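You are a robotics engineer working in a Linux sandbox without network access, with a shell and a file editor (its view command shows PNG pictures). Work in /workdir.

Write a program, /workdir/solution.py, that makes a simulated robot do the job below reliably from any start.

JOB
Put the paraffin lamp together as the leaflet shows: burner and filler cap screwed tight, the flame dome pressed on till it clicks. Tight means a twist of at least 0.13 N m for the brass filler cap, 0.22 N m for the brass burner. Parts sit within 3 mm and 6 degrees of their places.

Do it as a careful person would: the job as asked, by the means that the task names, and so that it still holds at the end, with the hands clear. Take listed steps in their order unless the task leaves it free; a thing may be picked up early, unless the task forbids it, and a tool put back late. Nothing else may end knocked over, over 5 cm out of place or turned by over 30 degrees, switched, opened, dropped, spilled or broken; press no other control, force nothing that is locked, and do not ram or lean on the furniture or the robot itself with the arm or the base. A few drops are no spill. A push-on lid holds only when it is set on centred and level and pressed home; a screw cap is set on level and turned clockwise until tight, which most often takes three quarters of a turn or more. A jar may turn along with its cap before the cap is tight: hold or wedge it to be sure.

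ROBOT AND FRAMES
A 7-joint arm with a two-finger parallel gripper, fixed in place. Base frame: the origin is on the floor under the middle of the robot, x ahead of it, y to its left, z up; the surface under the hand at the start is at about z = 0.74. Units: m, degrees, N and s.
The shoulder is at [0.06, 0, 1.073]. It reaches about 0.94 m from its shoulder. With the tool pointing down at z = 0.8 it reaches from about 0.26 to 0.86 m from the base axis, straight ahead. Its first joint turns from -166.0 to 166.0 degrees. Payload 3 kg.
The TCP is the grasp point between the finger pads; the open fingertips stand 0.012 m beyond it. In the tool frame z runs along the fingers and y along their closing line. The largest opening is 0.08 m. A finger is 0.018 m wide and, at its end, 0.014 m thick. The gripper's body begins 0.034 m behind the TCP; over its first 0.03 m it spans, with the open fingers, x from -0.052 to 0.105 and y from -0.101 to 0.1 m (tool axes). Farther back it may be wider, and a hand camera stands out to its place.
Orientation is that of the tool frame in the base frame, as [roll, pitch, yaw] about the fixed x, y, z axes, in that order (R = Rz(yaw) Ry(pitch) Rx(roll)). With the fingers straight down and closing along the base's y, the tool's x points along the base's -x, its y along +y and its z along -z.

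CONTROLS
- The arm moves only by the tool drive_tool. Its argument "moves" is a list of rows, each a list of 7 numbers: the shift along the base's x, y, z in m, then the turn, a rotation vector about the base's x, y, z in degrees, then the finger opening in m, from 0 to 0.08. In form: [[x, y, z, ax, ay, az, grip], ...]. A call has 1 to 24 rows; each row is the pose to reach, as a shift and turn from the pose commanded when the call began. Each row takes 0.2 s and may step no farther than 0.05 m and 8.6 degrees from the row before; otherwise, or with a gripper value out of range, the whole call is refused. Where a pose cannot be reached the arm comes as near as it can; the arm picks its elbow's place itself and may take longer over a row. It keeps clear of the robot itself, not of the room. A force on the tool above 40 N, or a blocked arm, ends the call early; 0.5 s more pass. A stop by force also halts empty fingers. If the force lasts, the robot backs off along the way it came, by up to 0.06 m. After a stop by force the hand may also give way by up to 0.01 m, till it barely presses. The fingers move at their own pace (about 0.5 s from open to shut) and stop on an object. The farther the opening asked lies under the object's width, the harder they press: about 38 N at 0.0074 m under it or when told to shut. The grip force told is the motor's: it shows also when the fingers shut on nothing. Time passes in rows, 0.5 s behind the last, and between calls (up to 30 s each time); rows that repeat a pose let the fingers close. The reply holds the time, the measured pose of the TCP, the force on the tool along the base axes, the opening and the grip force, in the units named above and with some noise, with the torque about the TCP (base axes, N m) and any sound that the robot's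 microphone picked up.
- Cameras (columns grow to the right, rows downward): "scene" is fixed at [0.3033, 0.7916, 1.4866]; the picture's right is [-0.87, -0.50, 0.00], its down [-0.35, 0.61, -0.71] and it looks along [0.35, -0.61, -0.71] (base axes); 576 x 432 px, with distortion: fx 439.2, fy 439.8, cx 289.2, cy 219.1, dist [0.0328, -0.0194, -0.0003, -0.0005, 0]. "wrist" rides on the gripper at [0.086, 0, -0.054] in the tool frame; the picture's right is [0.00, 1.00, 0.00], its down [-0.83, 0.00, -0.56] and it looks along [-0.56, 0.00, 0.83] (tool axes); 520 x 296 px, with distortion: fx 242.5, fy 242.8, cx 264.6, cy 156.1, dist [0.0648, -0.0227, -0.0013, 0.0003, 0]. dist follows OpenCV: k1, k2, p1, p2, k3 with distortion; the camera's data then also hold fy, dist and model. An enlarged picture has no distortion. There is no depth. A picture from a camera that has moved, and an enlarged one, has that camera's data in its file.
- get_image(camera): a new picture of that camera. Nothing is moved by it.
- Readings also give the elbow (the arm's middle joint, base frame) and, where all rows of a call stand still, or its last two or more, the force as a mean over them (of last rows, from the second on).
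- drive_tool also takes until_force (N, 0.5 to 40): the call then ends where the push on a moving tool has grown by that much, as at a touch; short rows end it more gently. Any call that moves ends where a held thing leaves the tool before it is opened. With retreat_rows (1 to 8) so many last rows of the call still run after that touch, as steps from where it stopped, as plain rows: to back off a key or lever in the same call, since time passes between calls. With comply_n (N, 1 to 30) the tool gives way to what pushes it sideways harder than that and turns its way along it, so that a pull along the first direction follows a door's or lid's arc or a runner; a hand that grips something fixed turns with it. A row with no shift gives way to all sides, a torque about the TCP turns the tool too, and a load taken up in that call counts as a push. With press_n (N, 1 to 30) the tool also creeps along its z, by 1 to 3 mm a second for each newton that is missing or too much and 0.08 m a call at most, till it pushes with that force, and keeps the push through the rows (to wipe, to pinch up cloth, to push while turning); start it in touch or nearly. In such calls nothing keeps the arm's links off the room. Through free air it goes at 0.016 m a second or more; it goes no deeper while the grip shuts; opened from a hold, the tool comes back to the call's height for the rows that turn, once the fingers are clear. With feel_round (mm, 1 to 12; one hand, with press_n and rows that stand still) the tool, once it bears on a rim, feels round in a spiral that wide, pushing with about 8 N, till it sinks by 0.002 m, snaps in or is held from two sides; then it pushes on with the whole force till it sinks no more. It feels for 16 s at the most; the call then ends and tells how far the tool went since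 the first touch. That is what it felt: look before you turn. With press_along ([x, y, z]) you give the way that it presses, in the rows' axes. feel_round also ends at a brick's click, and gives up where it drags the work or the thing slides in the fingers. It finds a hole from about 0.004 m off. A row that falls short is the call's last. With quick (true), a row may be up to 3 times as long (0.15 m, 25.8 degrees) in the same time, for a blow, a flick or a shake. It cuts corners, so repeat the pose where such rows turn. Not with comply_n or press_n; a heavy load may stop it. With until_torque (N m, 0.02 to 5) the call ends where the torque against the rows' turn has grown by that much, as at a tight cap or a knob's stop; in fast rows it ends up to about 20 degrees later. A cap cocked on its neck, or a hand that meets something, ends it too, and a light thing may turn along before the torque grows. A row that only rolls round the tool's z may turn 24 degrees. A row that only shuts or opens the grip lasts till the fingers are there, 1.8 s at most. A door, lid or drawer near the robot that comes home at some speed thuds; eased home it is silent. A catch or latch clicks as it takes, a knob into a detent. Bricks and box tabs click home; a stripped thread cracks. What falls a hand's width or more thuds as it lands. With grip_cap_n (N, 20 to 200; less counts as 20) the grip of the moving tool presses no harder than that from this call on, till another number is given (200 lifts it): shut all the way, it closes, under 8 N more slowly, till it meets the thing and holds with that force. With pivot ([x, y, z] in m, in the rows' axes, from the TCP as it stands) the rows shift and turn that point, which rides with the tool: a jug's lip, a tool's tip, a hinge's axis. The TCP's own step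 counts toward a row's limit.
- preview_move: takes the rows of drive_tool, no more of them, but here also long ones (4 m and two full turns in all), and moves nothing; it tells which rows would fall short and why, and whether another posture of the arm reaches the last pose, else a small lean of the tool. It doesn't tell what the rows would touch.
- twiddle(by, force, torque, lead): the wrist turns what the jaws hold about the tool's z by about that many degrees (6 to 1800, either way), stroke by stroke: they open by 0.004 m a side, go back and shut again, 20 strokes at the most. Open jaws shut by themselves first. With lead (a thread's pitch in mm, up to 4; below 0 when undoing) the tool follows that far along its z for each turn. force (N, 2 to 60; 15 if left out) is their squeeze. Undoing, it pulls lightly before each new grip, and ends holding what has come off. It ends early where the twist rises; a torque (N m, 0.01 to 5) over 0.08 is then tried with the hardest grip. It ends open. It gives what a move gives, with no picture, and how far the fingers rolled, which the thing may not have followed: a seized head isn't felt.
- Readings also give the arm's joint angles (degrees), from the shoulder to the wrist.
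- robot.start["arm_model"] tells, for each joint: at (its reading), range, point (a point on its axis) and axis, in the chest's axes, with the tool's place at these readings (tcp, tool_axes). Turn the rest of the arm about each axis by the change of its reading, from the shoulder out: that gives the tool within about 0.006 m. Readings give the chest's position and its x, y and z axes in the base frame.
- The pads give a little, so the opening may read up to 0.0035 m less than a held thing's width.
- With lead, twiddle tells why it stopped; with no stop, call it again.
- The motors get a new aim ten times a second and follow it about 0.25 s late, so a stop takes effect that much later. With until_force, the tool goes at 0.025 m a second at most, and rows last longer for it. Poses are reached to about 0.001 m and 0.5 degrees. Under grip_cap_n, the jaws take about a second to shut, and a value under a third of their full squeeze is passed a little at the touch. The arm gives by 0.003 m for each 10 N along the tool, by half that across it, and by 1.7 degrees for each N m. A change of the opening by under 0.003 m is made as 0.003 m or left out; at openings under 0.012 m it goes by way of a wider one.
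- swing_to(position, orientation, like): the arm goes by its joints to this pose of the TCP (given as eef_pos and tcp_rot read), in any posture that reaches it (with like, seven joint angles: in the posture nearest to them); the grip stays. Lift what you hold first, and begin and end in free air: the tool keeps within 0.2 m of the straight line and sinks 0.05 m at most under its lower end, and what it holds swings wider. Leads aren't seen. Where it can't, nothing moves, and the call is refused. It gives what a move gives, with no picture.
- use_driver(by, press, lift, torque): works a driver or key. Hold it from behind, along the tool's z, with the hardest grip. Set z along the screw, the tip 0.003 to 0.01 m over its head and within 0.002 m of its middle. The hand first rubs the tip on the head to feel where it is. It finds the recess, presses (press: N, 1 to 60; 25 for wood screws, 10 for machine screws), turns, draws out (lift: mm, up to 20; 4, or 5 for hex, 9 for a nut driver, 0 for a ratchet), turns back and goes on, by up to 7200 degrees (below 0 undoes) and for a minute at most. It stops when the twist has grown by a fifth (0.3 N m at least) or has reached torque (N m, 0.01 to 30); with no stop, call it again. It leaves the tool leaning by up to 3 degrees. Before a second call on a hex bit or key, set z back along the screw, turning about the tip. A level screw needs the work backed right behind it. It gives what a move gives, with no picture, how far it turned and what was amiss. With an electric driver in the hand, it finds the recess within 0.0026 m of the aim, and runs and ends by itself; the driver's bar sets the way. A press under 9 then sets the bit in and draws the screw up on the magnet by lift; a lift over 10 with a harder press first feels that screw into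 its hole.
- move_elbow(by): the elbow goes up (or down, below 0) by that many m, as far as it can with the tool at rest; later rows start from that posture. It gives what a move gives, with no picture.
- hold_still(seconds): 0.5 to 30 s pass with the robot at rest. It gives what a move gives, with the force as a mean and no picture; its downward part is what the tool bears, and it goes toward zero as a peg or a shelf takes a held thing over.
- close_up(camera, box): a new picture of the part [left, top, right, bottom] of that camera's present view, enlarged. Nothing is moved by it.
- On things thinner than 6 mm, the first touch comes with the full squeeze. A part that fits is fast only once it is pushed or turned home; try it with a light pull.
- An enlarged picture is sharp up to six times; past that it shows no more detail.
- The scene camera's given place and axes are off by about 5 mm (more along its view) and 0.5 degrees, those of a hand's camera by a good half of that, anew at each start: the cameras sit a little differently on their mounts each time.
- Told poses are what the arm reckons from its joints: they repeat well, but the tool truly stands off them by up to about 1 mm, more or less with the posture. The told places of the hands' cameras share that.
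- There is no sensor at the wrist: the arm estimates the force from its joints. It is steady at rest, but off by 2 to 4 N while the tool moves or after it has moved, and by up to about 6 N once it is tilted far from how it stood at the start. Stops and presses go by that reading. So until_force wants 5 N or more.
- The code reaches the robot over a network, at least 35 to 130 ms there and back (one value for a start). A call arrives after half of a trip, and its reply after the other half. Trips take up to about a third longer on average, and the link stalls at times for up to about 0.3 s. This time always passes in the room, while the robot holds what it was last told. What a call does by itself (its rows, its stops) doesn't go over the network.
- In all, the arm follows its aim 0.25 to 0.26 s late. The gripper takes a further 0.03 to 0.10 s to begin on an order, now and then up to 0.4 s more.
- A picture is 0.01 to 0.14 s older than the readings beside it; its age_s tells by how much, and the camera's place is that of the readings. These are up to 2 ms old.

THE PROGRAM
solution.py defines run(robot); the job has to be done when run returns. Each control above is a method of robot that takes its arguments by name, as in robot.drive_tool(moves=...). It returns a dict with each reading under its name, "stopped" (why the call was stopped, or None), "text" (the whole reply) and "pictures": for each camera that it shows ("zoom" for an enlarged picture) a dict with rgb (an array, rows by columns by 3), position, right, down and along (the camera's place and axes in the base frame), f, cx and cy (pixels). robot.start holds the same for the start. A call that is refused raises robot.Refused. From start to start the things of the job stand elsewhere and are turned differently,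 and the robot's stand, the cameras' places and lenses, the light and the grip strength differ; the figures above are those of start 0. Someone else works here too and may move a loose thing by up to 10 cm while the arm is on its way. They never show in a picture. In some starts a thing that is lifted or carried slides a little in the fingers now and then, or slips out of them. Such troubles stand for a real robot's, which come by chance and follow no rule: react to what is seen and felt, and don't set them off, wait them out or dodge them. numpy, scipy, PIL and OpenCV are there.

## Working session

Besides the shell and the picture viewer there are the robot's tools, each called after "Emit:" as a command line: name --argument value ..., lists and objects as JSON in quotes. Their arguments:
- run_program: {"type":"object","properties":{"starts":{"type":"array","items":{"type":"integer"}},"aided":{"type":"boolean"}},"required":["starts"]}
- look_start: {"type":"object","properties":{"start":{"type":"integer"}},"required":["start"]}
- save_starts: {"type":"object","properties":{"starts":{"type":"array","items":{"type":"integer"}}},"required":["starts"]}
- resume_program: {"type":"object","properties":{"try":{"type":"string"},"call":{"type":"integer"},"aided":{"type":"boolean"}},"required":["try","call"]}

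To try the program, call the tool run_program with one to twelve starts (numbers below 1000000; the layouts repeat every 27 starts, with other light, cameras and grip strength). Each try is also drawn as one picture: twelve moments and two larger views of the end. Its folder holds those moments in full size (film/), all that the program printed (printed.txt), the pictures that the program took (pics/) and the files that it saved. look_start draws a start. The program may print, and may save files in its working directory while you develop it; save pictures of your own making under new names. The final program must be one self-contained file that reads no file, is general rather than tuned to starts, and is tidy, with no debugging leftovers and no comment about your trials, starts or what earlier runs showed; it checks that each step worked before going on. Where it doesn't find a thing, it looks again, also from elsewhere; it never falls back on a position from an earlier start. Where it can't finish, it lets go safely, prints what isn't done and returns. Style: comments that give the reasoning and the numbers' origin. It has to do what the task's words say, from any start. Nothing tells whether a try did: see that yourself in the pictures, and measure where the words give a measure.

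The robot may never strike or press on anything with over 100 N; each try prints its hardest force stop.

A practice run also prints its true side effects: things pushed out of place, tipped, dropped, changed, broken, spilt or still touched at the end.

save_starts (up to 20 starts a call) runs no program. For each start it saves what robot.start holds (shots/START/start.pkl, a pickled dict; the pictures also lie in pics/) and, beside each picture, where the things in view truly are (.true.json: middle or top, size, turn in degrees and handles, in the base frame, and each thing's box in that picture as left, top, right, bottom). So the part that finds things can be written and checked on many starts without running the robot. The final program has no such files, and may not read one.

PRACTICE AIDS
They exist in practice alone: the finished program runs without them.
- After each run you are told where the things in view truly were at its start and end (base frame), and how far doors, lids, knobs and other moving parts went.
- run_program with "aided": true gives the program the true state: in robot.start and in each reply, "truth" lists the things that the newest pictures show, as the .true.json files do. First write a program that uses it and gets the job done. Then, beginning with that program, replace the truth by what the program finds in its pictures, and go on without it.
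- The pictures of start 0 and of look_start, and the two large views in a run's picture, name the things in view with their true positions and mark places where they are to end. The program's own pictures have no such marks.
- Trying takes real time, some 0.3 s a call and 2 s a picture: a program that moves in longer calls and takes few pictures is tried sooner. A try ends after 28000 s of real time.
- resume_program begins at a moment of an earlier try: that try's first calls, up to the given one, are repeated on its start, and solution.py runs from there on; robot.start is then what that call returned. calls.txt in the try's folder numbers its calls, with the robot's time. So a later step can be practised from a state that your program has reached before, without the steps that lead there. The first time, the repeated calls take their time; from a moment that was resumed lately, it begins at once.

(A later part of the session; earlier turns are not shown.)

```bash
cd /workdir; cat src/c_vision.py
```

```text
# ---------------------------------------------------------------------------------------------
# Seeing

def box_hides(box, points, eye):
    ends = (box - eye)[:, None] / (points - eye + 1e-12)
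    enter, leave = ends.min(0).max(1), ends.max(0).min(1)
    return (enter < leave) & (enter < 1) & (leave > 0)


class View:
    """An undistorted picture with its camera; tool is the tool's pose if it is the wrist's."""

    def __init__(self, picture, camera, grey, tool=None, opening=OPEN):
        self.rgb, self.grey = picture["rgb"], grey
        self.f, self.centre = picture["f"], np.array([picture["cx"], picture["cy"]])
        self.camera, self.tool, self.opening = camera, tool, opening
        self.size = np.array(self.rgb.shape[1::-1])
        # The root makes edges in shadow count about as much as those in the light.
        self.tone = np.sqrt(self.rgb.astype(np.float32))
        self.smooth = cv2.GaussianBlur(self.tone, (0, 0), 0.8)
        self.fields = {}

    def project(self, points):
        v = self.camera.into(points)
        return self.centre + self.f * v[..., :2] / np.maximum(v[..., 2:], 1e-3)

    def inside(self, pixels, border=2):
        return ((pixels >= border) & (pixels <= self.size - 1 - border)).all(-1)

    def scale(self, point):
        """Pixels per metre at a point."""
        return self.f / max(self.camera.into(point)[2], 0.02)

    def normals(self, points, tangents):
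        along = unit(self.project(points + tangents * 1e-4) - self.project(points))
        return np.stack([-along[..., 1], along[..., 0]], -1)

    def shows(self, points, others):
        """Which of the points lie in the picture, behind neither a finger nor another thing."""
        shown = self.inside(self.project(points))
        if self.tool is not None:
            for box in hand_boxes(self.opening)[:4] + np.array([[-0.4], [0.4]]) * MM:
                shown &= ~box_hides(box, self.tool.into(points), self.tool.into(self.camera.p))
        sights = unit(points - self.camera.p)
        for other in others:
            aside = np.linalg.norm(np.cross(other.middle - self.camera.p, sights), axis=1)
            if (aside < other.shape.reach).any():
                shown &= ~other.shape.hides(other.pose.into(points), other.pose.into(self.camera.p))
        return shown

    def outline(self, shape, pose, others=()):
        """The points and tangents of the shape's outline that this picture can show."""
        points, tangents = shape.outline(pose.into(self.camera.p))
        points, tangents = pose.out(points), tangents @ pose.R.T
        shown = self.shows(points, others)
        return points[shown], tangents[shown]

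    def cover(self, shape, pose, others=()):
        """The share of the outline that is neither hidden nor out of the picture."""
        whole = len(shape.outline(pose.into(self.camera.p))[0])
        return len(self.outline(shape, pose, others)[0]) / max(whole, 1)

    def likeness(self, part, pose, others=()):
        """From 0 to 1: how well the colour there suits the part, give or take light and shadow."""
        faces = part.shape.faces
        faces = pose.out(faces[~part.shape.hides(faces, pose.into(self.camera.p))])
        u, v = np.rint(self.project(faces[self.shows(faces, others)])).astype(int).T
        if len(u) < 5:
            return 0.0
        red, green, blue = np.log((self.rgb[v, u] + 4.0) / self.grey).T
        tint = np.median([red - green, blue - green, (red + green + blue) / 3], 1)
        return 1 / (1 + (((tint - part.tint) / [0.3, 0.35, 1.0]) ** 4).sum())

    def field(self, slack):
        """Each pixel's edge direction as (cos, sin) of twice its angle, spread over slack pixels.

        Its length levels off at 1 for clear edges, so faint ones count nearly as much as strong
        ones, and grain and crossing edges cancel out.
        """
        level = max(0, int(round(2 * np.log2(max(slack, 1e-3)))))
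        if level not in self.fields:
            slack = 2 ** (level / 2)
            tone = cv2.GaussianBlur(self.tone, (0, 0), 0.7 + 0.15 * slack)
            gx, gy = cv2.Sobel(tone, -1, 1, 0), cv2.Sobel(tone, -1, 0, 1)
            xx, yy, xy = (gx * gx).sum(2), (gy * gy).sum(2), (gx * gy).sum(2)
            grain = np.percentile((xx + yy)[::3, ::3], 40)
            field = np.dstack([xx - yy, 2 * xy]) / (xx + yy + 10 * grain + 0.05)[..., None]
            self.fields[level] = cv2.GaussianBlur(field.astype(np.float32), (0, 0), 0.6 * slack)
        return self.fields[level]

    def agreement(self, pixels, normals, slack):
        """How well edges run through the pixels with these normals: the mean, from -1 to 1."""
        u, v = np.moveaxis(np.clip(np.rint(pixels), 0, self.size - 1).astype(int), -1, 0)
        field, (nx, ny) = self.field(slack)[v, u], np.moveaxis(normals, -1, 0)
        score = field[..., 0] * (nx * nx - ny * ny) + field[..., 1] * 2 * nx * ny
        return (score * self.inside(pixels)).mean(-1)

    def edges(self, points, tangents, reach):
        """Seeks the edge within reach pixels across the outline at each point.

        Gives its offset, its weight from 0 to 1, and how the offset changes as the point shifts.
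        """
        pixels, normals = self.project(points), self.normals(points, tangents)
        steps = span(reach + 1, 0.5)
        across = pixels[:, None] + steps[:, None] * normals[:, None]
        strip = 0
        for aside in (-2, 0, 2):
            at = (across + aside * normals[:, None, ::-1] * [-1, 1]).astype(np.float32)
            strip = strip + cv2.remap(self.smooth, at, None, cv2.INTER_LINEAR,
                                      borderMode=cv2.BORDER_REPLICATE) / 3
        slope, steps = np.linalg.norm(strip[:, 2:] - strip[:, :-2], axis=2), steps[2:-2]
        before, here, after = slope[:, :-2], slope[:, 1:-1], slope[:, 2:]
        peaks = here * ((here >= before) & (here > after))
        best = np.argmax(np.sqrt(peaks) * np.exp(-1.4 * (steps / reach) ** 2), 1)
        best = np.arange(len(points)), best
        bend = np.minimum(before - 2 * here + after, -1e-6)[best]
        offset = steps[best[1]] + 0.25 * np.clip((before - after)[best] / bend, -2, 2)
        v = self.camera.into(points)
        pull = np.c_[normals, -(normals * v[:, :2]).sum(1) / v[:, 2]] * self.f / v[:, 2:]
        return offset, np.clip(peaks[best] / 0.2 - 0.25, 0, 1), pull @ self.camera.R.T


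def stitch(tiles):
    """Blends a square of enlargements, listed from the top left to the bottom right."""
    first, middle, last = tiles[0], tiles[len(tiles) // 2], tiles[-1]
    centre = first.centre * middle.f / first.f - 8  # a border where the lens leaves gaps
    size = (centre + (last.size - last.centre) * middle.f / last.f - 8).astype(int).tolist()
    total = 0
    for tile in tiles:
        weight = np.outer(*map(np.hanning, tile.size[::-1]))[..., None]
        scale = middle.f / tile.f
        layers = np.dstack([tile.rgb * weight, weight]).astype(np.float32)
        total = total + cv2.warpAffine(layers, np.c_[np.eye(2) * scale, centre - scale * tile.centre], size)
    rgb = (total[..., :3] / np.maximum(total[..., 3:], 1e-12)).astype(np.uint8)
    picture = {"rgb": rgb, "f": middle.f, "cx": centre[0], "cy": centre[1]}
    return View(picture, middle.camera, middle.grey, middle.tool, middle.opening)


def leverage(pull, points, about):
    """Pixels of offset per metre of shift and per degree of turn in the frame `about`."""
    return np.c_[pull @ about.R, np.cross(points - about.p, pull) @ about.R * np.pi / 180]


def adjust(J, offset, weight, sigma, so_far):
    """A robust least-squares step, held back by the spread sigma expected of each unknown."""
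    step = np.zeros(J.shape[1])
    for _ in range(8):
        # Neighbouring points share their errors, so each counts for a quarter.
        w = 0.25 * weight / (1 + ((offset - J @ step) / 0.8) ** 2)
        step = np.linalg.solve((J.T * w) @ J + np.diag(1 / sigma ** 2),
                               (J.T * w) @ offset - so_far / sigma ** 2)
    return step


def scan(shape, pose, about, view, changes, slack, others=()):
    """Scores the outline for each of the changes of pose; slack is their spacing in metres."""
    points, tangents = view.outline(shape, pose, others)
    if len(points) < 12:
        return np.zeros(len(changes))
    keep = np.linspace(0, len(points) - 1, min(len(points), 160)).astype(int)
    points, tangents = points[keep], tangents[keep]
    normals = view.normals(points, tangents)
    if changes[:, 3:].any():
        points = about.out(about.into(points) @ turn(changes[:, 3:]).transpose(0, 2, 1))
    pixels = view.project(points + (changes[:, :3] @ about.R.T)[:, None])
    return view.agreement(pixels, normals, 0.6 * slack * view.scale(pose.p))


def fit(shape, pose, about, views, sigma, search=(0,) * 6, others=()):
    """Lays the shape over the pictures. Gives its pose and the share of its outline on edges.

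    sigma and search hold, for the shifts and turns in the frame `about`, the expected error and
    the range that is combed first on ever finer grids.
    """
    sigma, search = np.maximum(sigma, 1e-7), np.array(search, float)
    metres = np.r_[1, 1, 1, [np.radians(shape.reach)] * 3]  # what a unit of each moves the outline
    pixel = 1 / max(view.scale(pose.p) for view in views)
    while (search * metres).max() > 1.5 * pixel:
        slack = max(pixel, 0.1 * MM)
        while np.prod(2 * np.round(search * metres / slack) + 1) > 5000:
            slack *= 1.2
        changes = grid(*[span(half, step) for half, step in zip(search, slack / metres)])
        score = sum(scan(shape, pose, about, view, changes, slack, others) for view in views)
        pose = pose.moved(changes[score.argmax()], about)
        if slack <= max(1.5 * pixel, 0.1 * MM):
            break
        search = np.minimum(search / 2, 1.5 * slack / metres)
    start, change, share = pose, np.zeros(6), 0.0
    for reach in (4, 3, 2, 2):
        rows = []
        for view in views:
            points, tangents = view.outline(shape, pose, others)
            if len(points):
                offset, weight, pull = view.edges(points, tangents, reach)
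                rows.append(np.c_[leverage(pull, points, about), offset, weight])
        if sum(map(len, rows)) < 25:
            return pose, 0.0
        rows = np.vstack(rows)
        share = np.mean((np.abs(rows[:, 6]) < 1) * np.minimum(2 * rows[:, 7], 1))
        change = change + adjust(rows[:, :6], rows[:, 6], rows[:, 7], sigma, change)
        pose = start.moved(change, about)
    return pose, share


class Eyes:
    """Takes the pictures and knows where the wrist camera truly sits."""

    def __init__(self, robot, arm):
        self.robot, self.arm = robot, arm
        self.lenses = robot.start["pictures"]
        self.told_mount = arm.tool.inverse() * self.told(self.lenses["wrist"])
        self.mount = self.told_mount
        # Each camera starts with mostly the grey table in view, which gives its colour cast.
        self.grey = {name: np.median(lens["rgb"], (0, 1)) for name, lens in self.lenses.items()}

    @staticmethod
    def told(picture):
        axes = np.array([picture["right"], picture["down"], picture["along"]]).T
        return Pose(picture["position"], Rotation.from_matrix(axes).as_matrix())

    def take(self, camera, box=None):
        """A view of the box in that camera's picture; enlargements come free of distortion."""
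        height, width = self.lenses[camera]["rgb"].shape[:2]
        box = [0, 0, width, height] if box is None else [int(round(edge)) for edge in box]
        if camera == "scene":
            picture = self.robot.close_up(camera=camera, box=box)["pictures"]["zoom"]
            return View(picture, self.told(picture), self.grey[camera])
        # A picture is older than the pose told with it, and the arm now and then creeps by half
        # a millimetre, so only a picture counts before which the tool has stood still.
        for _ in range(4):
            picture = self.robot.close_up(camera=camera, box=box)["pictures"]["zoom"]
            before, tool = self.arm.tool, self.told(picture) * self.told_mount.inverse()
            self.arm.tool = tool
            if np.linalg.norm(tool.p - before.p) < 0.22 * MM:
                break
        return View(picture, tool * self.mount, self.grey[camera], tool, self.arm.opening)

    def panorama(self):
        """The wrist camera's whole view, put together from nine overlapping enlargements."""
        size = np.array(self.lenses["wrist"]["rgb"].shape[1::-1])
        tiles = [self.take("wrist", np.r_[corner, corner + 5] * np.tile(size, 2) / 13)
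                 for corner in grid([0, 4, 8], [0, 4, 8])]
        return stitch(tiles)

    def zoom(self, points, margin, camera="wrist"):
        """A view that holds the points with a margin in metres.

        A pixel is kept as large as the 0.2 mm to which the profiles are known.
        """
        lens = self.lenses[camera]
        size = np.array(lens["rgb"].shape[1::-1])
        v = (self.arm.tool * self.mount if camera == "wrist" else self.told(lens)).into(points)
        depth = np.maximum(v[:, 2:], 0.02)
        flat = np.clip(v[:, :2] / depth, -1.2, 1.2)
        r2 = (flat ** 2).sum(1, keepdims=True)
        flat = flat * (1 + lens["dist"][0] * r2 + lens["dist"][1] * r2 ** 2)
        pixels, border = lens["f"] * flat + [lens["cx"], lens["cy"]], lens["f"] * margin / depth
        low = np.clip((pixels - border).min(0), 0, size)
        high = np.clip((pixels + border).max(0), 0, size)
        least = max(1 / 6, 0.2 * MM * lens["f"] / depth.mean())
        half = size / 2 * np.clip(((high - low) / size).max(), least, 1)
        middle = np.clip((low + high) / 2, half, size - half)
        return self.take(camera, np.r_[middle - half, middle + half])

    def calibrate(self, parts, views):
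        """Solves for the camera's mount and the parts' places from views on all sides of them."""
        about, start, places = self.mount, self.mount, [part.pose for part in parts]
        # The mount is off by about 3 mm and 0.3 degrees.
        sigma = np.r_[[4 * MM] * 3, [0.5] * 3, [10 * MM] * 3 * len(parts)]
        change = np.zeros(len(sigma))
        for first in (True, False, False, False, False):
            rows = []
            for view, (k, part) in itertools.product(views, enumerate(parts)):
                pose = part.pose
                if first:  # until the mount is known, each picture has to be matched by itself
                    pose, share = fit(part.shape, pose, Pose(part.middle), [view],
                                      [5 * MM] * 3 + [0] * 3, [14 * MM] * 2 + [3 * MM, 0, 0, 0])
                    if share < 0.4:
                        continue
                points, tangents = view.outline(part.shape, pose)
                if len(points):
                    offset, weight, pull = view.edges(points, tangents, 3)
                    J = np.zeros((len(points), len(sigma)))
                    J[:, :6] = -leverage(pull, points, view.tool * about)
                    J[:, 6 + 3 * k:9 + 3 * k] = pull
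                    rows.append(np.c_[J, offset + pull @ (pose.p - part.pose.p), weight])
            if not rows:
                return 0.0
            rows = np.vstack(rows)
            change += adjust(rows[:, :-2], rows[:, -2], rows[:, -1], sigma, change)
            self.mount = start.moved(change[:6], about)
            for view in views:
                view.camera = view.tool * self.mount
            for part, place, shift in zip(parts, places, change[6:].reshape(-1, 3)):
                part.pose = Pose(place.p + shift)
        return np.mean((np.abs(rows[:, -2]) < 1.5) * np.minimum(2 * rows[:, -1], 1))
```

```bash
cd /workdir; cat src/d_find.py src/e_plan.py; cat dev/hooks.py; cat dev/ed.py dev/show.sh dev/build.sh; cat dev/resume.txt
```

```text
# ---------------------------------------------------------------------------------------------
# Finding

def best_of(leads):
    return max(leads, key=lambda lead: lead[0], default=(0.0, None))


class Finder:
    """Finds things by combing the table with their outlines. A lead is a score and a pose."""

    SURE = 0.6   # things mostly score 0.65 to 0.95 where they are, and under 0.55 elsewhere
    FAIR = 0.45  # enough for a thing in shadow or partly hidden, if nothing suits better
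    CELL = 0.06  # an outline is drawn once for a square this wide

    def __init__(self, kit, linkage):
        self.kit, self.linkage = kit, linkage

    def judge(self, part, pose, views, shift, turns=(0, 0, 0)):
        """The lead for the part after fitting it within that shift and those turns of the pose."""
        shape, others = part.shape, self.kit.placed(but=part)
        pose, share = fit(shape, pose, Pose(pose.out(shape.middle), pose.R), views,
                          [3 * MM] * 3 + list(turns), [shift, shift, 0, *turns], others)
        along = [scan(shape, pose, pose, view, np.zeros((1, 6)), 1.5 / view.scale(pose.p), others)[0]
                 for view in views]
        score = np.sqrt(share * max(0, *along))
        if not self.kit.sits(part, pose):  # there it is half hidden and mirrors the tank's green
            seen = min(1, 1.2 * max(view.cover(shape, pose, others) for view in views))
            score *= np.sqrt(seen) * max(view.likeness(part, pose, others) for view in views)
        return score, pose

    def rests(self, part, tumbled):
        """Ways in which the thing may stand, with its middle over the origin."""
        kit, shape = self.kit, part.shape
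        if part is kit.board:
            return [Pose(UP * 4 * MM, turn(UP * yaw)) for yaw in range(0, 180, 6)]
        if part is kit.leaflet:  # an A3 sheet that leans back
            facing = self.linkage.polar(kit.tank.pose.p)[0] + span(45, 5)
            return [Pose(UP * 0.131, turn(UP * yaw) @ turn([0, -58, 0])) for yaw in facing]
        if part is kit.cork and not tumbled:  # on the table, or on its board
            return [Pose(UP * 0), Pose(UP * 14 * MM)]
        ways = [(0, 0)]
        if tumbled:
            step = 30 if shape.reach < 0.035 else 15
            ways += [(180, 0), *itertools.product((30, 60, 90, 120), range(0, 360, step))]
        turns = [turn(UP * yaw) @ turn([0, tilt, 0]) for tilt, yaw in ways]
        return [Pose(np.r_[-R[:2] @ shape.middle, -(shape.skin @ R[2]).min()], R) for R in turns]

    def spots(self, part, within):
        """The cells of the table, and of the tank's top, within that distance of its last place."""
        kit = self.kit
        spots = grid(span(1.2, self.CELL), span(1.2, self.CELL), [TABLE])
        near, far = (0.7, 1.2) if part is kit.leaflet else (0.25, 0.97)
        distance = self.linkage.polar(spots)[1]
        spots = spots[(distance > near) & (distance < far)]
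        if part.fell:
            top = grid(span(self.CELL, self.CELL), span(self.CELL, self.CELL), [kit.filler.seat])
            spots = np.vstack([spots, kit.tank.pose.p + top])
        if part is kit.board and part.pose is None:  # it carries the cork washer
            part, within = kit.cork, 0.02
        if part.pose is not None:
            spots = spots[np.linalg.norm((spots - part.middle)[:, :2], axis=1) < within + self.CELL]
        return spots

    def comb(self, part, view, spots, tumbled):
        """The five best leads that one view gives for the part around these spots."""
        shape, others = part.shape, self.kit.placed(but=part)
        rests = self.rests(part, tumbled)
        step = 3 * MM if len(rests) < 3 else max(4 * MM, shape.reach / 25)
        shifts = grid(span(self.CELL / 2, step), span(self.CELL / 2, step), *[[0]] * 4)
        leads = []
        for spot, rest in itertools.product(spots[view.inside(view.project(spots), -30)], rests):
            pose = Pose(spot + rest.p, rest.R)
            score = scan(shape, pose, Pose(pose.p), view, shifts, step)
            leads.append((score.max(), Pose(pose.p + shifts[score.argmax(), :3], rest.R)))
        leads = sorted(leads, key=lambda lead: -lead[0])[:40 + len(leads) // 20]
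        leads.sort(key=lambda lead: -lead[0] * view.likeness(part, lead[1])
                   * view.cover(shape, lead[1], others) ** 0.5)
        turns = (0, 0, 3) if isinstance(shape, Slab) else (15 * tumbled, 15 * tumbled, 0)
        return [self.judge(part, pose, [view], step, turns) for _, pose in leads[:5]]

    def find(self, part, views, within, tumbled=False):
        """Looks for the thing where it was, then around there; tells if it has been found."""
        def best(leads):
            missed = lambda pose: sum(np.linalg.norm(pose.out(part.shape.middle) - place) < 0.02
                                      for place in part.missed)
            return best_of((score * (0.75 if missed(pose) else 1), pose) for score, pose in leads)

        leads = [self.judge(part, part.pose, [view], 12 * MM) for view in views if part.pose]
        if best(leads)[0] < self.SURE:
            spots = self.spots(part, within)
            leads += [lead for view in views for lead in self.comb(part, view, spots, tumbled)]
        score, pose = best(leads)
        dbg('find', part.name, '%.2f' % score, None if pose is None else (mm(pose.p), round(pose.tilt)), tru(part))
        if score > self.FAIR:
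            sunk = max(0, TABLE - pose.out(part.shape.skin)[:, 2].min())
            part.pose = Pose(pose.p + UP * sunk, pose.R)
        return score > self.FAIR

    def find_lamp(self, views, within):
        """Finds the tank, and how it is turned: its filler neck stands 53 mm from its axis."""
        kit, tank = self.kit, self.kit.tank
        riders = {part: part.pose for part in kit.all if part.on_lamp and part is not tank}
        floor = TABLE if tank.pose is None else tank.pose.p[2]
        for part in riders:
            part.pose = None  # they go wherever the tank has gone
        found = self.find(tank, views, within)
        if found:
            top = kit.cap if kit.cap.on_lamp else kit.filler
            ways, scores = Shape.ring(53 * MM, top.seat, 120)[0], 0
            for view in views:
                pose = self.judge(tank, tank.pose, [view], 12 * MM)[1]
                scores += scan(top.shape, pose, Pose(pose.p), view, np.c_[ways, 0 * ways], 2 * MM)
            tank.pose = Pose(np.r_[tank.pose.p[:2], floor])
            for part in riders:
                aside = ways[scores.argmax(), :2] * (part in (kit.filler, kit.red, kit.cap))
                riders[part] = Pose(tank.pose.p + np.r_[aside, part.seat])
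            dbg('filler', mm(riders[kit.filler].p), np.sort(scores)[[-1, -8]] * 100)
        for part, pose in riders.items():
            part.pose = pose
        return found

    def settle(self, part, pose, views):
        """The lead after fitting place, height and tilt to close views from two sides."""
        shape, others = part.shape, self.kit.placed(but=part)
        middle = pose.out(shape.middle)
        first, second = sorted(views, key=lambda view: -view.cover(shape, pose, others))
        # One picture fixes the line of sight on which it lies, the other the place on that line.
        sight = Pose(middle, turn(swing(UP, unit(first.camera.p - middle))))
        for pictures, search in (([first], [0.022, 0.022, 0]), (views, [2 * MM, 2 * MM, 0.025])):
            pose = fit(shape, pose, sight, pictures, [3 * MM] * 3 + [0] * 3, search + [0] * 3, others)[0]
        return self.judge(part, pose, views, 1.5 * MM, (15, 15, 0))

    def study(self, part, views):
        """Finds how the part stands from two close views; tells if it is there."""
        shape = part.shape
        leads = [best_of([self.judge(part, part.pose, views, 1.5 * MM, (5, 5, 0)),
                          self.settle(part, part.pose, views)])]
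        if leads[0][0] < self.SURE or part.fell and not self.kit.sits(part, leads[0][1]):
            spot = np.r_[part.middle[:2], max(TABLE, part.skin[:, 2].min())]
            poses = [pose for view in views for _, pose in self.comb(part, view, spot[None], True)[:2]]
            flip = Pose(2 * shape.middle, turn([180, 0, 0]))
            leads += [self.settle(part, pose, views) for pose in poses]
            leads += [self.settle(part, best_of(leads)[1] * flip, views)]
            # A pose that explains more edges wins: a cap's top would also fit over its mouth.
            others = self.kit.placed(but=part)
            count = lambda pose: sum(len(view.outline(shape, pose, others)[0]) for view in views)
            leads = [max(leads, key=lambda lead: (lead[0] - 0.45) * count(lead[1]))]
            if leads[0][1].tilt > 90 and part in (self.kit.red, self.kit.cork):
                leads = [(leads[0][0], leads[0][1] * flip)]  # a washer has no wrong side
        score, pose = leads[0]
        dbg('study', part.name, '%.2f' % score, mm(pose.p), 'moved', mm(pose.p - part.pose.p), 'tilt %.1f' % pose.tilt, tru(part))
        if score > 0.5:
            part.pose = pose
        return score > 0.5

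# ---------------------------------------------------------------------------------------------
# Planning

class Planner:
    """Chooses stances and paths that the arm reaches and that keep it clear of the things."""

    def __init__(self, arm, kit):
        self.arm, self.kit, self.linkage = arm, kit, arm.linkage
        self.charts = {}

    def gap(self, points, but=None):
        """Distance of the points from the nearest thing."""
        gap = np.full(points.shape[:-1], 1.0, np.float32)
        for part in self.kit.placed(but=self.arm.held):
            if part is not but:
                if self.charts.get(part, [None])[0] is not part.pose:
                    self.charts[part] = part.pose, part.shape.gaps(part.pose)
                gap = np.minimum(gap, self.charts[part][1](points))
        return gap

    def rate(self, stances, opening, but=None, load=True):
        """For each stance: the least gap of hand, load and arm (-1 if out of reach), and a strain.

        The fingers may come near the table and the part `but`; load tells if the held part counts.
        """
        angles, joints, met = self.linkage.solve(stances)
        gaps = np.full(len(stances), -1.0)
        if met.any():
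            R, p = attitude(stances[met]).transpose(0, 2, 1), stances[met, None, :3]
            fingers, body = ((box_skin(boxes) @ R + p).astype(np.float32)
                             for boxes in np.split(hand_boxes(opening), [4]))
            found = [self.gap(fingers, but), self.gap(body), body[..., 2] - TABLE]
            if load and self.arm.held:
                found.append(self.gap(self.arm.in_hand.out(self.arm.held.shape.skin) @ R + p))
            # The forearm and the wrist, as balls of 0.07 m.
            elbow, wrist = joints[met, 3:4], joints[met, 5:6]
            flange = joints[met, 6:7] - 0.08 * R[:, 2:]
            forearm = elbow + np.linspace(0, 1, 7)[:, None] * (wrist - elbow)
            balls = np.concatenate([forearm, (wrist + flange) / 2, flange], 1)
            found += [self.gap(balls) - 0.07, balls[..., 2] - TABLE - 0.07]
            gaps[met] = np.concatenate(found, 1).min(1)
        # An arm that is nearly straight or near a joint's end is less exact and less free.
        strain = np.maximum(0, 50 - angles[:, 3]) + np.maximum(0, 25 - self.linkage.spare(angles))
        return gaps, strain / 17

    def hidden(self, stances, eye, marks, part):
        """For each stance: the share of the marks on the part that other things hide from the eye."""
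        sights = (stances[:, :3] + attitude(stances) @ eye)[:, None] - marks
        points = marks + np.linspace(0.1, 1, 16)[:, None, None, None] * sights
        return (self.gap(points, but=part) == 0).any(0).mean(1)

    def yaws(self, place, step=10):
        """The yaws that the wrist's last joint allows there."""
        return self.linkage.polar(place)[0] + np.arange(-110, 201, step)

    def choose(self, stances, cost, opening, lift=0, but=None, least=2 * MM):
        """The cheapest stance that is clear, also when raised by lift, or None.

        Stances to which the hand is let down are rated 4 mm higher: it may end in touch.
        """
        gaps, strain = self.rate(raised(stances, min(lift, 4 * MM)), opening, but, load=not lift)
        cost = cost + strain + 4 * np.maximum(0, 1 - gaps / 0.02) ** 2
        cost += np.abs(stances[:, 3] - self.arm.aim[3]) / 600
        usable = np.flatnonzero(gaps > least)
        if len(usable) and lift:
            usable = usable[self.rate(raised(stances[usable], lift), opening)[0] > least]
        return stances[usable[cost[usable].argmin()]] if len(usable) else None

    def sweep(self, place, opening, part):
        """The widest range of yaws, high end first, that the upright tool can roll through there."""
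        yaws = self.yaws(place, 5)[::-1]
        stances = np.c_[np.tile(place, (len(yaws), 1)), yaws, np.zeros((len(yaws), 2))]
        clear = self.rate(raised(stances, 4 * MM), opening, part)[0] > 3 * MM
        runs = [yaws[list(run)] for free, run in
                itertools.groupby(range(len(yaws)), clear.__getitem__) if free]
        run = max(runs, key=len, default=[])
        if len(run) < 8:
            raise Trouble(f"the hand has no room to turn the {part.name}")
        return run[0], run[-1]

    def free_spot(self, near):
        """Bare table near that point, between the lamp's bearing and the middle of the reach."""
        bearing, radius = grid(self.linkage.polar(self.kit.tank.pose.p)[0] + span(30, 2),
                               np.arange(0.42, 0.67, 0.02)).T
        spots = self.linkage.place(bearing, radius, TABLE)
        crowding = np.maximum(0, 0.13 - self.gap(spots))  # room for the hand's half width
        return spots[np.argmin(10 * crowding + np.linalg.norm(spots - near, axis=1))]

    def route(self, goal):
        """A path to the goal: up, around the shoulder at the lowest clear height, and down."""
        start, opening = self.arm.aim, max(self.arm.grip, self.arm.opening)
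        (a0, a1), (r0, r1) = self.linkage.polar(np.array([start, goal]))
        distance = np.linalg.norm(goal[:2] - start[:2])
        share = np.linspace(0, 1, 2 + int(distance / 0.025 + abs(goal[3] - start[3]) / 12))
        lowest = min(start[2], goal[2])
        if distance > 0.15 and not self.arm.held:  # over the chimney, even if it has been moved
            lowest = max(lowest, TABLE + 0.18)
        best = None
        # Far out, a hand that is high or leaning is out of reach unless it is drawn in first.
        for extra, inward in sorted(grid(np.arange(0, 0.33, 0.02), [0, 0.04, 0.1, 0.2]), key=sum):
            path = start + share[:, None] * (goal - start)
            radius = r0 + share * (r1 - r0)
            radius -= np.clip(radius - 0.4, 0, inward) * np.minimum(1, 3 * np.sin(np.pi * share))
            path[:, :3] = self.linkage.place(a0 + share * (a1 - a0), radius,
                                             np.maximum(path[:, 2], lowest + extra))
            gap = self.rate(path, opening)[0].min()
            if best is None or gap > best[0] + MM:
                best = gap, path
            if gap > 0.022:
                break
        if best[0] < 2 * MM:
            raise Trouble("there is no clear way for the arm")
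        return np.vstack([best[1], goal])

# ======== development hooks (not part of the program) ========
import pickle, os, sys, time
np.set_printoptions(suppress=True, precision=1, linewidth=200)
_fit = fit
_N = [0]
def _overlay(shape, pose, views, others, text):
    for v in views:
        im = np.ascontiguousarray(v.rgb.copy())
        pts, _ = v.outline(shape, pose, others)
        for u in v.project(pts):
            cv2.circle(im, (int(round(u[0])), int(round(u[1]))), 0, (0, 255, 255), -1)
        cv2.putText(im, text, (4, 14), 0, 0.45, (255, 255, 0), 1)
        os.makedirs('ov', exist_ok=True)
        _N[0] += 1
        cv2.imwrite('ov/%03d.jpg' % _N[0], im[..., ::-1], [1, 88])
def fit(shape, pose, about, views, sigma, search=(0,) * 6, others=()):
    out = _fit(shape, pose, about, views, sigma, search, others)
    f = sys._getframe(1); name = f.f_code.co_name
    if name in ('measure', 'height_left') or name == 'judge' and len(views) == 2 or name == 'fit_held' and not f.f_locals['shift'] > 4e-3 and f.f_locals['shift']:
        _overlay(shape, out[0], views, others, '%d %s %.2f' % (_N[0] + 1, name, out[1]))
    return out
class Rec:
    def __init__(s, robot):
        s.r = robot; s.start = robot.start; s.Refused = robot.Refused; s.log = [('start', {}, robot.start)]; s.T = {}; s.spent = {}
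    def __getattr__(s, name):
        def call(**kw):
            t0 = time.time()
            r = getattr(s.r, name)(**kw)
            key = name + ''.join('/' + k for k in kw if k in ('until_force', 'press_n')); e = s.spent.setdefault(key, [0, 0]); e[0] += 1; e[1] += time.time() - t0
            s.log.append((name, kw, r))
            extra = [l for l in r['text'].split('\n') if l.split(':')[0] not in KNOWN and 'times; it has' not in l and l != 'taken' and 'changed by as much as was asked' not in l and not (name == 'move_elbow' and 'out of reach' in l)]
            if extra or name in ('twiddle',):
                print('      #%d %s t=%s p=%s F=%s o=%s g=%s | %s' % (len(s.log) - 1, name, r.get('time'), r.get('eef_pos'), r.get('force'), r.get('opening'), r.get('gripper_force'), ' / '.join(extra).replace('; the commanded pose now lies on the row\'s line, as far along as the tool got', '')))
            held = JOB and JOB.arm.held and TN.get(JOB.arm.held.name, JOB.arm.held.name)
            for t in r.get('truth', []):
                old = s.T.get(t['name'])
                if old and old[1] and t['name'] != held and (np.linalg.norm(np.subtract(old[0]['centre'], t['centre'])) > 0.006 or abs(old[0]['tilt'] - t['tilt']) > 8):
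                    print('      #%d MOVED %s %s t%s -> %s t%s, tcp %s t=%s' % (len(s.log) - 1, t['name'], old[0]['centre'], old[0]['tilt'], t['centre'], t['tilt'], r.get('eef_pos'), r.get('time')))
                s.T[t['name']] = t, t['name'] != held
            return r
        return call
KNOWN = {'stops so far', 'time', 'eef_pos', 'tcp_rot', 'force', 'moment', 'opening', 'gripper_force', 'joint angles', 'elbow', "joints allow a turn about the tool's z of", 'chest position', 'chest axes', 'mean force'}
TN = {'tank': 'paraffin lamp tank', 'red washer': 'small red washer', 'filler cap': 'brass filler cap', 'burner': 'brass burner', 'flame dome': 'steel flame dome', 'shade': 'lamp shade'}
def tru(part):
    t = REC.T.get(TN.get(part.name, part.name))
    if not t: return ''
    t = t[0]
    return 'T%s y%.0f t%.0f z%.0f' % (str([round(c * 1000) for c in t['centre'][:2]]).replace(' ', ''), t['yaw'], t['tilt'], t['foot_top_z'][0] * 1000)
def mm(s):
    return np.asarray(s) * np.array([1000, 1000, 1000, 1, 1, 1])[:len(s)]
def dbg(*a):
    print('#%d/%d' % (CALL0 + len(REC.log) - 1, _N[0]), *a, flush=True)
KEEP = {'on_lamp', 'fell', 'missed', 'turned', 'fast'}
def checkpoint(job, name):
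    P = lambda q: None if q is None else (q.p, q.R)
    st = dict(start=REC.start, mount=P(job.eyes.mount), aim=job.arm.aim, grip=job.arm.grip,
              parts=[(P(p.pose), {k: v for k, v in p.__dict__.items() if k in KEEP}) for p in job.kit.all], call=CALL0 + len(REC.log) - 1)
    pickle.dump(st, open('ck_%s.pkl' % name.replace(' ', '_'), 'wb'))
    print('== %s  call %d  t=%s' % (name, st['call'], job.arm.reply['time']))
CK, CALL0, JOB = None, 0, None
def restore(job):
    global JOB
    JOB = job
    if CK is None:
        return False
    P = lambda q: None if q is None else Pose(*q)
    job.eyes.mount = P(CK['mount'])
    for p, (pose, d) in zip(job.kit.all, CK['parts']):
        p.pose = P(pose); p.__dict__.update(d)
    job.arm.take_over(REC.drive_tool(moves=[[0, 0, 0, 0, 0, 0, CK['grip']]]))
    job.arm.aim, job.arm.grip = job.arm.aim if CK['aim'] is None else CK['aim'], CK['grip']
    return True
EVENTS = []
_take, _pano = Eyes.take, Eyes.panorama
def _tk(self, *a, **k):
    v = _take(self, *a, **k); v.tag = len(REC.log) - 1; TAKEN.append(v.tag); return v
def _pn(self):
    v = _pano(self); v.tag = TAKEN[-9:]; return v
TAKEN = []
Eyes.take, Eyes.panorama = _tk, _pn
def _event(cls, name):
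    f = getattr(cls, name)
    def g(self, *a, **k):
        P = lambda q: None if q is None else (q.p.copy(), q.R)
        enc = lambda x: x.name if isinstance(x, Part) else ('views', [v.tag for v in x]) if isinstance(x, list) and x and isinstance(x[0], View) else x
        j = JOB
        e = dict(kind=name, args=[enc(x) for x in a], kw=k, mount=P(j.eyes.mount), held=j.arm.held and j.arm.held.name, in_hand=P(j.arm.in_hand), seen=P(j.seen),
                 parts=[(P(p.pose), dict(on_lamp=p.on_lamp, fell=p.fell, missed=list(p.missed))) for p in j.kit.all], aim=j.arm.aim, grip=j.arm.grip)
        EVENTS.append(e)
        try:
            return f(self, *a, **k)
        finally:
            e.update(last=TAKEN[-1], truth={n: t[0] for n, t in REC.T.items()}, after=[P(p.pose) for p in j.kit.all])
    setattr(cls, name, g)
for _c, _n in ((Finder, 'study'), (Finder, 'find'), (Job, 'measure'), (Job, 'check_held')):
    _event(_c, _n)
_run = run
def run(robot):
    global REC, CK, CALL0
    REC = Rec(robot)
    if robot.start['time'] > 0:
        CK = pickle.load(open(open('/workdir/dev/resume.txt').read().strip(), 'rb'))
        REC.start, CALL0 = CK['start'], CK['call']
    t0 = time.time(); c0 = time.process_time()
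    try:
        _run(REC)
    except Exception:
        import traceback; print(traceback.format_exc())
    finally:
        print('real %.0f s, cpu %.0f s' % (time.time() - t0, time.process_time() - c0), {k: (v[0], round(v[1])) for k, v in REC.spent.items()})
        for n, kw, r in REC.log[1:]:
            for p in r.get('pictures', {}).values():
                p['rgb'] = None
        pickle.dump(REC.log, open('rec.pkl', 'wb'))
        pickle.dump((REC.start, EVENTS), open('events.pkl', 'wb'))
        print('\n' * 3000)
def sub(f,old,new):
    s=open(f).read(); assert s.count(old)==1,(f,old,s.count(old))
    open(f,'w').write(s.replace(old,new))
def between(f,a,b,new):
    s=open(f).read(); assert s.count(a)==1,(a,s.count(a)); i=s.index(a); j=s.index(b,i); open(f,'w').write(s[:i]+new+s[j:])
A,B,C,D,E,F=['/workdir/src/'+n for n in ('a_shapes.py','b_arm.py','c_vision.py','d_find.py','e_plan.py','f_job.py')]
H='/workdir/dev/hooks.py'
#!/bin/bash
# last run's (or given run's) printed text, compact
d=${1:-$(ls -d /workdir/runs/* | tail -1)}
sed -e 's/  */ /g' -e 's/\[ /[/g' -e 's/ \]/]/g' $d/printed.txt | grep -v "^$" | cut -c1-${2:-190}
#!/bin/bash
cd /workdir && cat src/*.py dev/hooks.py > solution.py && python -c "import ast;ast.parse(open('solution.py').read())" && echo built
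/workdir/dev/ck.pkl
```

```bash
cd /workdir; grep -n "def screw" -A75 runs/023_start2/solution.py | cut -c1-200; ls dev; cat dev/exp.py; cat dev/mkck.py; cat dev/tq.py
```

```text
1450:    def screw(self, part):
1451-        """Runs the part down its thread, which takes three turns, and tightens it."""
1452-        arm, kit = self.arm, self.kit
1453-        part.pose = Pose(part.pose.p)
1454-        pitch, opening = part.proud / 3, part.width + 8 * MM
1455-        high, low = self.planner.sweep(kit.seat_of(part) + UP * (part.low + TIP), opening + 6 * MM, part)
1456-        dbg('sweep', high, low)
1457-        low += 10  # room for the twiddle
1458-        above = lambda: np.r_[part.pose.p + UP * (part.shape.height + TIP), high, 0, 0]
1459-        self.travel(raised(above(), 0.03))
1460-        self.measure(part, 2 * MM, steady=True)
1461-        arm.grip = opening
1462-        arm.go(raised(above(), 6 * MM), 0.01)
1463-        if not arm.feel(raised(above(), part.low - part.shape.height), 3 * MM, 8):
1464-            raise Trouble(f"the fingers met something beside the {part.name}")
1465-        left = self.height_left(part)
1466-        # A light grip slips at the end of the thread before it can drag the tank along.
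1467-        for _ in range(3 + int(2000 / (high - low))):
1468-            self.stroke(part, min(high, low + max(left, 0) / pitch * 360 + 90), low, 4 * MM, 5)
1469-            left = self.height_left(part)
1470-            if left < 0.3 * MM:
1471-                break
1472-        checkpoint(self, 'down ' + part.name)
1473-        # The twists tried lie over those of the task, and under the 0.3 N m at which the tank
1474-        # turns along. Short strokes with the hardest grip make up what is missing; they press
1475-        # the tank down to hold it.
1476-        for _ in range(5):
1477-            reply = arm.take_over(self.robot.twiddle(
1478-                by=7, force=30, torque=0.17 if part is kit.cap else 0.255, lead=pitch / MM))
1479-            arm.grip, tight = arm.opening, "rose" in reply["text"]
1480-            if tight:
1481-                break
1482-            self.stroke(part, min(high, low + 60), low, 0.01, 14)
1483-        left = self.height_left(part)
1484-        self.let_go(0.055)
1485-        if left > (1.5 * MM if tight else 0.5 * MM):
1486-            raise Trouble(f"the {part.name} did not come tight")
1487-
1488-    def stroke(self, part, start, end, squeeze, force):
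1489-        """Grips the part at one yaw, turns it clockwise to the other while pressing, and opens."""
1490-        arm = self.arm
1491-        around = lambda yaw: np.r_[part.pose.p + UP * (part.low + TIP), yaw, 0, 0]
1492-        arm.go(around(arm.aim[3]), 0.01)
1493-        arm.send(arm.rolls(start))
1494-        arm.fingers(part.width - squeeze)
1495-        reply = arm.press(force, [arm.aim] * 3 + list(arm.rolls(end)))
1496-        dbg('stroke %.0f' % (start - end), mm(arm.stance - around(end)), reply['force'], reply['gripper_force'], tru(part), tru(self.kit.tank))
1497-        arm.fingers(part.width + 8 * MM)
1498-
1499-    def click(self, part):
1500-        """Presses the dome home with the shut fingers. A push fit takes 25 N at the most."""
1501-        arm = self.arm
1502-        clicked = lambda: any("snap" in sound or "click" in sound for sound in arm.heard)
1503-        home = self.hover(part, 0)
1504-        for force in (28, 35):
1505-            if not clicked():
1506-                arm.go(raised(home, 5 * MM), 0.01)
1507-                # The arm gives by 0.3 mm for each newton, so the rows lead on well under the top.
1508-                arm.send([raised(home, z) for z in np.linspace(4, -14, 19) * MM], until_force=force)
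1509-                dbg('pressed', mm(arm.stance - home), arm.reply['force'])
1510-        self.let_go(0.04)
1511-        self.locate(part)
1512-        if not self.kit.sits(part, part.pose) or self.kit.off_seat(part, part.pose)[1] > MM and not clicked():
1513-            raise Trouble(f"the {part.name} did not click")
1514-
1515-    def fit_part(self, part):
1516-        """One round for a part: looks where it is and does what comes next. Tells if it is done."""
1517-        kit = self.kit
1518-        self.locate(part)
1519-        beside, over = kit.off_seat(part, part.pose)
1520-        if part in (kit.red, kit.cork) and beside < 4 * MM and over < 0.016 and not kit.sits(part, part.pose):
1521-            self.push_down(part)
1522-            self.locate(part)
1523-        if not kit.sits(part, part.pose):
1524-            upright = part.pose.tilt < 4
1525-            self.pick(part)
ba.pkl
ba.py
ba2.py
build.sh
ck.pkl
dry.py
e1.py
e2.py
e3.py
e4.py
ed.py
ev.py
exp.py
f1.py
f2.py
f3.py
f4.py
f5.py
f6.py
f7.py
geo.py
hooks.py
lib0.py
m1.png
m2.png
mkck.py
mont.py
off.py
pano
prof.py
prof2.py
resume.txt
show.sh
src_v1
survey_solution.py
sv.py
t_cal.py
tq.py
v1.py
x_head.py
def _exp(self):
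    restore(self)
    arm, kit = self.arm, self.kit; part = kit.burner
    arm.fingers(0.036)
    around = lambda low, yaw: np.r_[part.pose.p + UP * (low + TIP), yaw, 0, 0]
    def tw(**k):
        r = arm.take_over(self.robot.twiddle(lead=2, **k)); arm.grip = arm.opening
        self.height_left(part)
    self.height_left(part)
    arm.go(around(part.low, arm.aim[3]), 0.01); arm.send(arm.rolls(150))
    for t in (0.03, 0.06, 0.1, 0.15):
        tw(by=12, force=30, torque=t)
    for k in range(3):
        arm.fingers(0.036)
        arm.go(around(part.low, arm.aim[3]), 0.01); arm.send(arm.rolls(216))
        self.stroke(part, around(part.low, 216), 216 - (200, 200, 200)[k], 0, 10)
        self.height_left(part)
    for t in (0.25, 0.3, 0.4):
        tw(by=12, force=30, torque=t)
    self.let_go(0.055)
Job.assemble = _exp
"""mkck.py run ckname call [index x y z]: a checkpoint for another call, hand empty"""
import sys,pickle,numpy as np
run,name,call=sys.argv[1:4]
ck=pickle.load(open('%s/ck_%s.pkl'%(run,name),'rb'))
ck['call']=int(call); ck['aim']=None; ck['grip']=0.08
for p in ck['parts']: p[1].pop('doubted',None)
if len(sys.argv)>4:
    k=int(sys.argv[4]); ck['parts'][k]=((np.array(list(map(float,sys.argv[5:8]))),np.eye(3)),ck['parts'][k][1])
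pickle.dump(ck,open('/workdir/dev/ck.pkl','wb')); open('/workdir/dev/resume.txt','w').write('/workdir/dev/ck.pkl')
import pickle,sys
log=pickle.load(open(sys.argv[1]+'/rec.pkl','rb'))
a,b=int(sys.argv[2]),int(sys.argv[3])
for i,(n,kw,r) in enumerate(log):
    if a<=i<=b and n!='close_up':
        T={t['name']:t for t in r.get('truth',[])}
        print(i,n,[k for k in kw if k!='moves'],r['time'],'F',r['force'],'M',r['moment'],'o',r['opening'],'g',r['gripper_force'],'yaw',r['tcp_rot'][2],[(T[k]['yaw']) for k in ('brass burner','brass filler cap','paraffin lamp tank') if k in T])
```

```bash
cd /workdir; grep -h "twiddle" runs/*/printed.txt | cut -c1-330 | sort | uniq | tail -50; grep -l "twiddle" runs/*/printed.txt
```

```text
      #10 twiddle t=450.9 p=[0.5779, 0.1494, 0.8598] F=[0.7, 0.1, 0.0] o=0.042 g=0.1 | fingers rolled: 12.0 / strokes: 1
      #108 twiddle t=262.7 p=[0.6223, 0.1217, 0.837] F=[0.6, 1.5, -1.1] o=0.0382 g=0.0 | fingers rolled: 0.0 / strokes: 2 / stopped: the twist at the wrist rose to the torque asked for
      #13 twiddle t=455.9 p=[0.5778, 0.1493, 0.8597] F=[0.4, -0.3, -1.9] o=0.042 g=0.1 | fingers rolled: 12.0 / strokes: 1
      #130 twiddle t=148.4 p=[0.6225, 0.1221, 0.8405] F=[0.2, 0.7, -0.8] M=[0.05, 0.09, -0.04] o=0.0378 g=0.1 | fingers rolled: 2.0 / strokes: 2 / stopped: the twist at the wrist rose to the torque asked for
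      #16 twiddle t=460.9 p=[0.5776, 0.1492, 0.8596] F=[0.5, 0.0, -0.9] o=0.042 g=0.1 | fingers rolled: 12.0 / strokes: 1
      #178 twiddle t=239.9 p=[0.7229, 0.0279, 0.8363] F=[0.5, -0.1, 0.5] o=0.0403 g=0.0 | fingers rolled: 0.0 / strokes: 2 / stopped: the twist at the wrist rose to the torque asked for
      #190 twiddle t=234.2 p=[0.5839, 0.2233, 0.8377] F=[-0.4, -1.6, 0.3] o=0.038 g=0.0 | fingers rolled: 0.0 / strokes: 2 / stopped: the twist at the wrist rose to the torque asked for
      #262 twiddle t=291.3 p=[0.8502, 0.0938, 0.8373] F=[1.4, 0.1, 0.7] o=0.0379 g=0.1 | fingers rolled: 0.0 / strokes: 2 / stopped: the twist at the wrist rose to the torque asked for
      #262 twiddle t=323.1 p=[0.5778, 0.1501, 0.8457] F=[1.5, -1.1, 0.1] M=[0.16, 0.24, -0.32] o=0.0635 g=0.1 | fingers rolled: 1.0 / strokes: 2 / stopped: the twist at the wrist rose to the torque asked for
      #311 twiddle t=526.0 p=[0.5773, 0.1494, 0.8483] F=[1.9, 1.3, -2.0] o=0.0614 g=0.0 | fingers rolled: 0.0 / strokes: 2 / stopped: the twist at the wrist rose to the torque asked for
      #349 twiddle t=445.7 p=[0.6848, 0.0644, 0.8569] F=[0.1, -0.1, 0.2] o=0.043 g=0.1 | fingers rolled: 7.0 / strokes: 1
      #356 twiddle t=458.5 p=[0.6854, 0.0639, 0.8566] F=[0.3, -0.3, 0.2] o=0.0437 g=0.1 | fingers rolled: 7.0 / strokes: 1
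      #360 twiddle t=433.8 p=[0.5715, 0.1712, 0.8566] F=[0.4, -1.8, 1.1] o=0.0426 g=0.1 | fingers rolled: 7.0 / strokes: 1
      #363 twiddle t=471.5 p=[0.6857, 0.064, 0.8565] F=[0.7, 0.3, 0.5] o=0.0426 g=0.0 | fingers rolled: 7.0 / strokes: 1
      #367 twiddle t=453.2 p=[0.5715, 0.1712, 0.8564] F=[0.1, -0.7, 0.6] o=0.042 g=0.0 | fingers rolled: 0.0 / strokes: 2 / stopped: the twist at the wrist rose to the torque asked for
      #370 twiddle t=484.3 p=[0.6853, 0.0639, 0.8565] F=[-0.8, 1.0, 1.3] o=0.0428 g=0.1 | fingers rolled: 7.0 / strokes: 1
      #377 twiddle t=497.4 p=[0.6855, 0.0625, 0.8567] F=[0.4, -0.7, 0.1] o=0.0428 g=0.1 | fingers rolled: 7.0 / strokes: 1
      #431 twiddle t=493.6 p=[0.7979, 0.0856, 0.8569] F=[0.6, 0.1, 1.4] o=0.0437 g=0.0 | fingers rolled: 7.0 / strokes: 1
      #438 twiddle t=513.0 p=[0.7979, 0.0851, 0.8569] F=[1.2, 0.3, 1.0] o=0.0427 g=0.2 | fingers rolled: 7.0 / strokes: 2
      #445 twiddle t=525.7 p=[0.7992, 0.0853, 0.8569] F=[0.6, -0.8, 0.4] o=0.0427 g=0.0 | fingers rolled: 7.0 / strokes: 1
      #452 twiddle t=545.6 p=[0.7976, 0.0845, 0.8569] F=[0.4, -0.5, 1.2] o=0.0427 g=0.1 | fingers rolled: 7.0 / strokes: 2
      #459 twiddle t=565.7 p=[0.7983, 0.0843, 0.8569] F=[0.4, -0.1, 1.2] o=0.0422 g=0.1 | fingers rolled: 0.0 / strokes: 2 / stopped: the twist at the wrist rose to the torque asked for
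      #461 twiddle t=500.6 p=[0.6227, 0.1218, 0.837] F=[0.1, 0.5, -1.0] o=0.038 g=0.1 | fingers rolled: 15.0 / strokes: 1
      #472 twiddle t=516.2 p=[0.6212, 0.122, 0.8374] F=[1.1, 0.3, -0.9] o=0.0384 g=0.1 | fingers rolled: 15.0 / strokes: 1
      #483 twiddle t=537.3 p=[0.6228, 0.1216, 0.8367] F=[1.2, -0.4, -2.1] o=0.0382 g=0.0 | fingers rolled: 0.0 / strokes: 2 / stopped: the twist at the wrist rose to the torque asked for
      #59 twiddle t=91.2 p=[0.6213, 0.121, 0.8593] F=[0.9, -0.5, -0.9] M=[0.09, 0.01, -0.22] o=0.0004 g=0.0 | fingers rolled: 190.0 / strokes: 2 / stopped: the grip shut on nothing
      #7 twiddle t=445.4 p=[0.578, 0.1495, 0.8598] F=[0.2, 1.6, -0.4] o=0.042 g=0.0 | fingers rolled: 1.0 / strokes: 2 / stopped: the twist at the wrist rose to the torque asked for
    [#130 ov65] twiddled [  0.1  -0.2   1.1 -11.7   0.    0.2] TRUE [622, 122] y-84 t0 z824 TRUE [577, 150] y-31 t0 z740
    [#262 ov98] twiddled [ -0.2   0.5  -1.4 -10.6   0.   -0.2] TRUE [577, 150] y-151 t0 z824 TRUE [577, 150] y-33 t0 z740
    [#59 ov41] twiddled [ -0.5  -0.1  20.2 -10.2  -0.    0. ]
real 113 s, cpu 0 s {'drive_tool': (29, 36), 'close_up': (14, 5), 'twiddle': (4, 43), 'drive_tool/press_n': (3, 29)}
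real 1576 s, cpu 615 s {'drive_tool': (228, 495), 'close_up': (574, 276), 'drive_tool/until_force': (47, 107), 'move_elbow': (1, 1), 'drive_tool/press_n': (6, 48), 'twiddle': (3, 34)}
real 921 s, cpu 106 s {'drive_tool': (260, 378), 'close_up': (486, 170), 'drive_tool/until_force': (50, 99), 'drive_tool/press_n': (14, 142), 'twiddle': (2, 29), 'move_elbow': (3, 2)}
real 922 s, cpu 103 s {'drive_tool': (231, 357), 'close_up': (346, 130), 'drive_tool/until_force': (49, 113), 'move_elbow': (2, 3), 'drive_tool/press_n': (13, 109), 'twiddle': (6, 58)}
real 947 s, cpu 100 s {'drive_tool': (238, 361), 'close_up': (366, 131), 'move_elbow': (1, 1), 'drive_tool/until_force': (50, 113), 'drive_tool/press_n': (15, 120), 'twiddle': (6, 74)}
real 969 s, cpu 163 s {'drive_tool': (245, 361), 'close_up': (454, 160), 'move_elbow': (4, 3), 'drive_tool/until_force': (57, 118), 'drive_tool/press_n': (9, 79), 'twiddle': (3, 38)}
runs/010_start0/printed.txt
runs/016_start0/printed.txt
runs/020_start0/printed.txt
runs/021_start0/printed.txt
runs/022_start0/printed.txt
runs/023_start2/printed.txt
runs/023_start3/printed.txt
runs/023_start4/printed.txt
```

```bash
cd /workdir; ls runs/024_start1 runs/023_start2 | head -70; python - <<'E'
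import pickle
log=pickle.load(open('runs/023_start2/rec.pkl','rb'))
for i,(n,kw,r) in enumerate(log):
    if n=='twiddle':
        print(i,kw); print(r['text']); 
        for j in range(i+1,i+6):
            t=[t for t in log[j][2].get('truth',[]) if 'filler' in t['name']]
            if t: print(t); break
        break
E
```

```text
runs/023_start2:
calls.txt
ck_burner.pkl
ck_chimney_holder.pkl
ck_cork_washer.pkl
ck_down_burner.pkl
ck_down_filler_cap.pkl
ck_filler_cap.pkl
ck_flame_dome.pkl
ck_glass_chimney.pkl
ck_red_washer.pkl
ck_shade.pkl
ck_shade_ring.pkl
ck_wick_tube.pkl
events.pkl
film
film.png
ov
pics
printed.txt
rec.pkl
solution.py

runs/024_start1:
calls.txt
ck_down_filler_cap.pkl
ck_filler_cap.pkl
ck_red_washer.pkl
ck_wick_tube.pkl
events.pkl
film
film.png
ov
pics
printed.txt
rec.pkl
solution.py
178 {'by': 7, 'force': 30, 'torque': 0.17, 'lead': np.float64(1.5000000000000002)}
time: 239.9
eef_pos: [0.7229, 0.0279, 0.8363]
tcp_rot: [-179.6, 0.1, 75.4]
force: [0.5, -0.1, 0.5]
mean force: [0.54, 0.09, 0.55]
moment: [-0.02, 0.09, -0.15]
opening: 0.0403
gripper_force: 0.0
joint angles: [26.2, 41.4, -26.7, 99.3, 24.6, 45.7, 92.2]
elbow: [0.3129, 0.083, 1.261]
chest position: [-0.0, -0.0001, 1.073]
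chest axes: [[1.0, 0.0, 0.0], [0.0, 1.0, 0.0], [0.0, 0.0, 1.0]]
fingers rolled: 0.0
strokes: 2
stopped: the twist at the wrist rose to the torque asked for
[{'name': 'brass filler cap', 'centre': [0.723, 0.028, 0.832], 'size': [0.025, 0.025, 0.016], 'yaw': 175.0, 'tilt': 0, 'foot_top_z': [0.824, 0.84]}]
```

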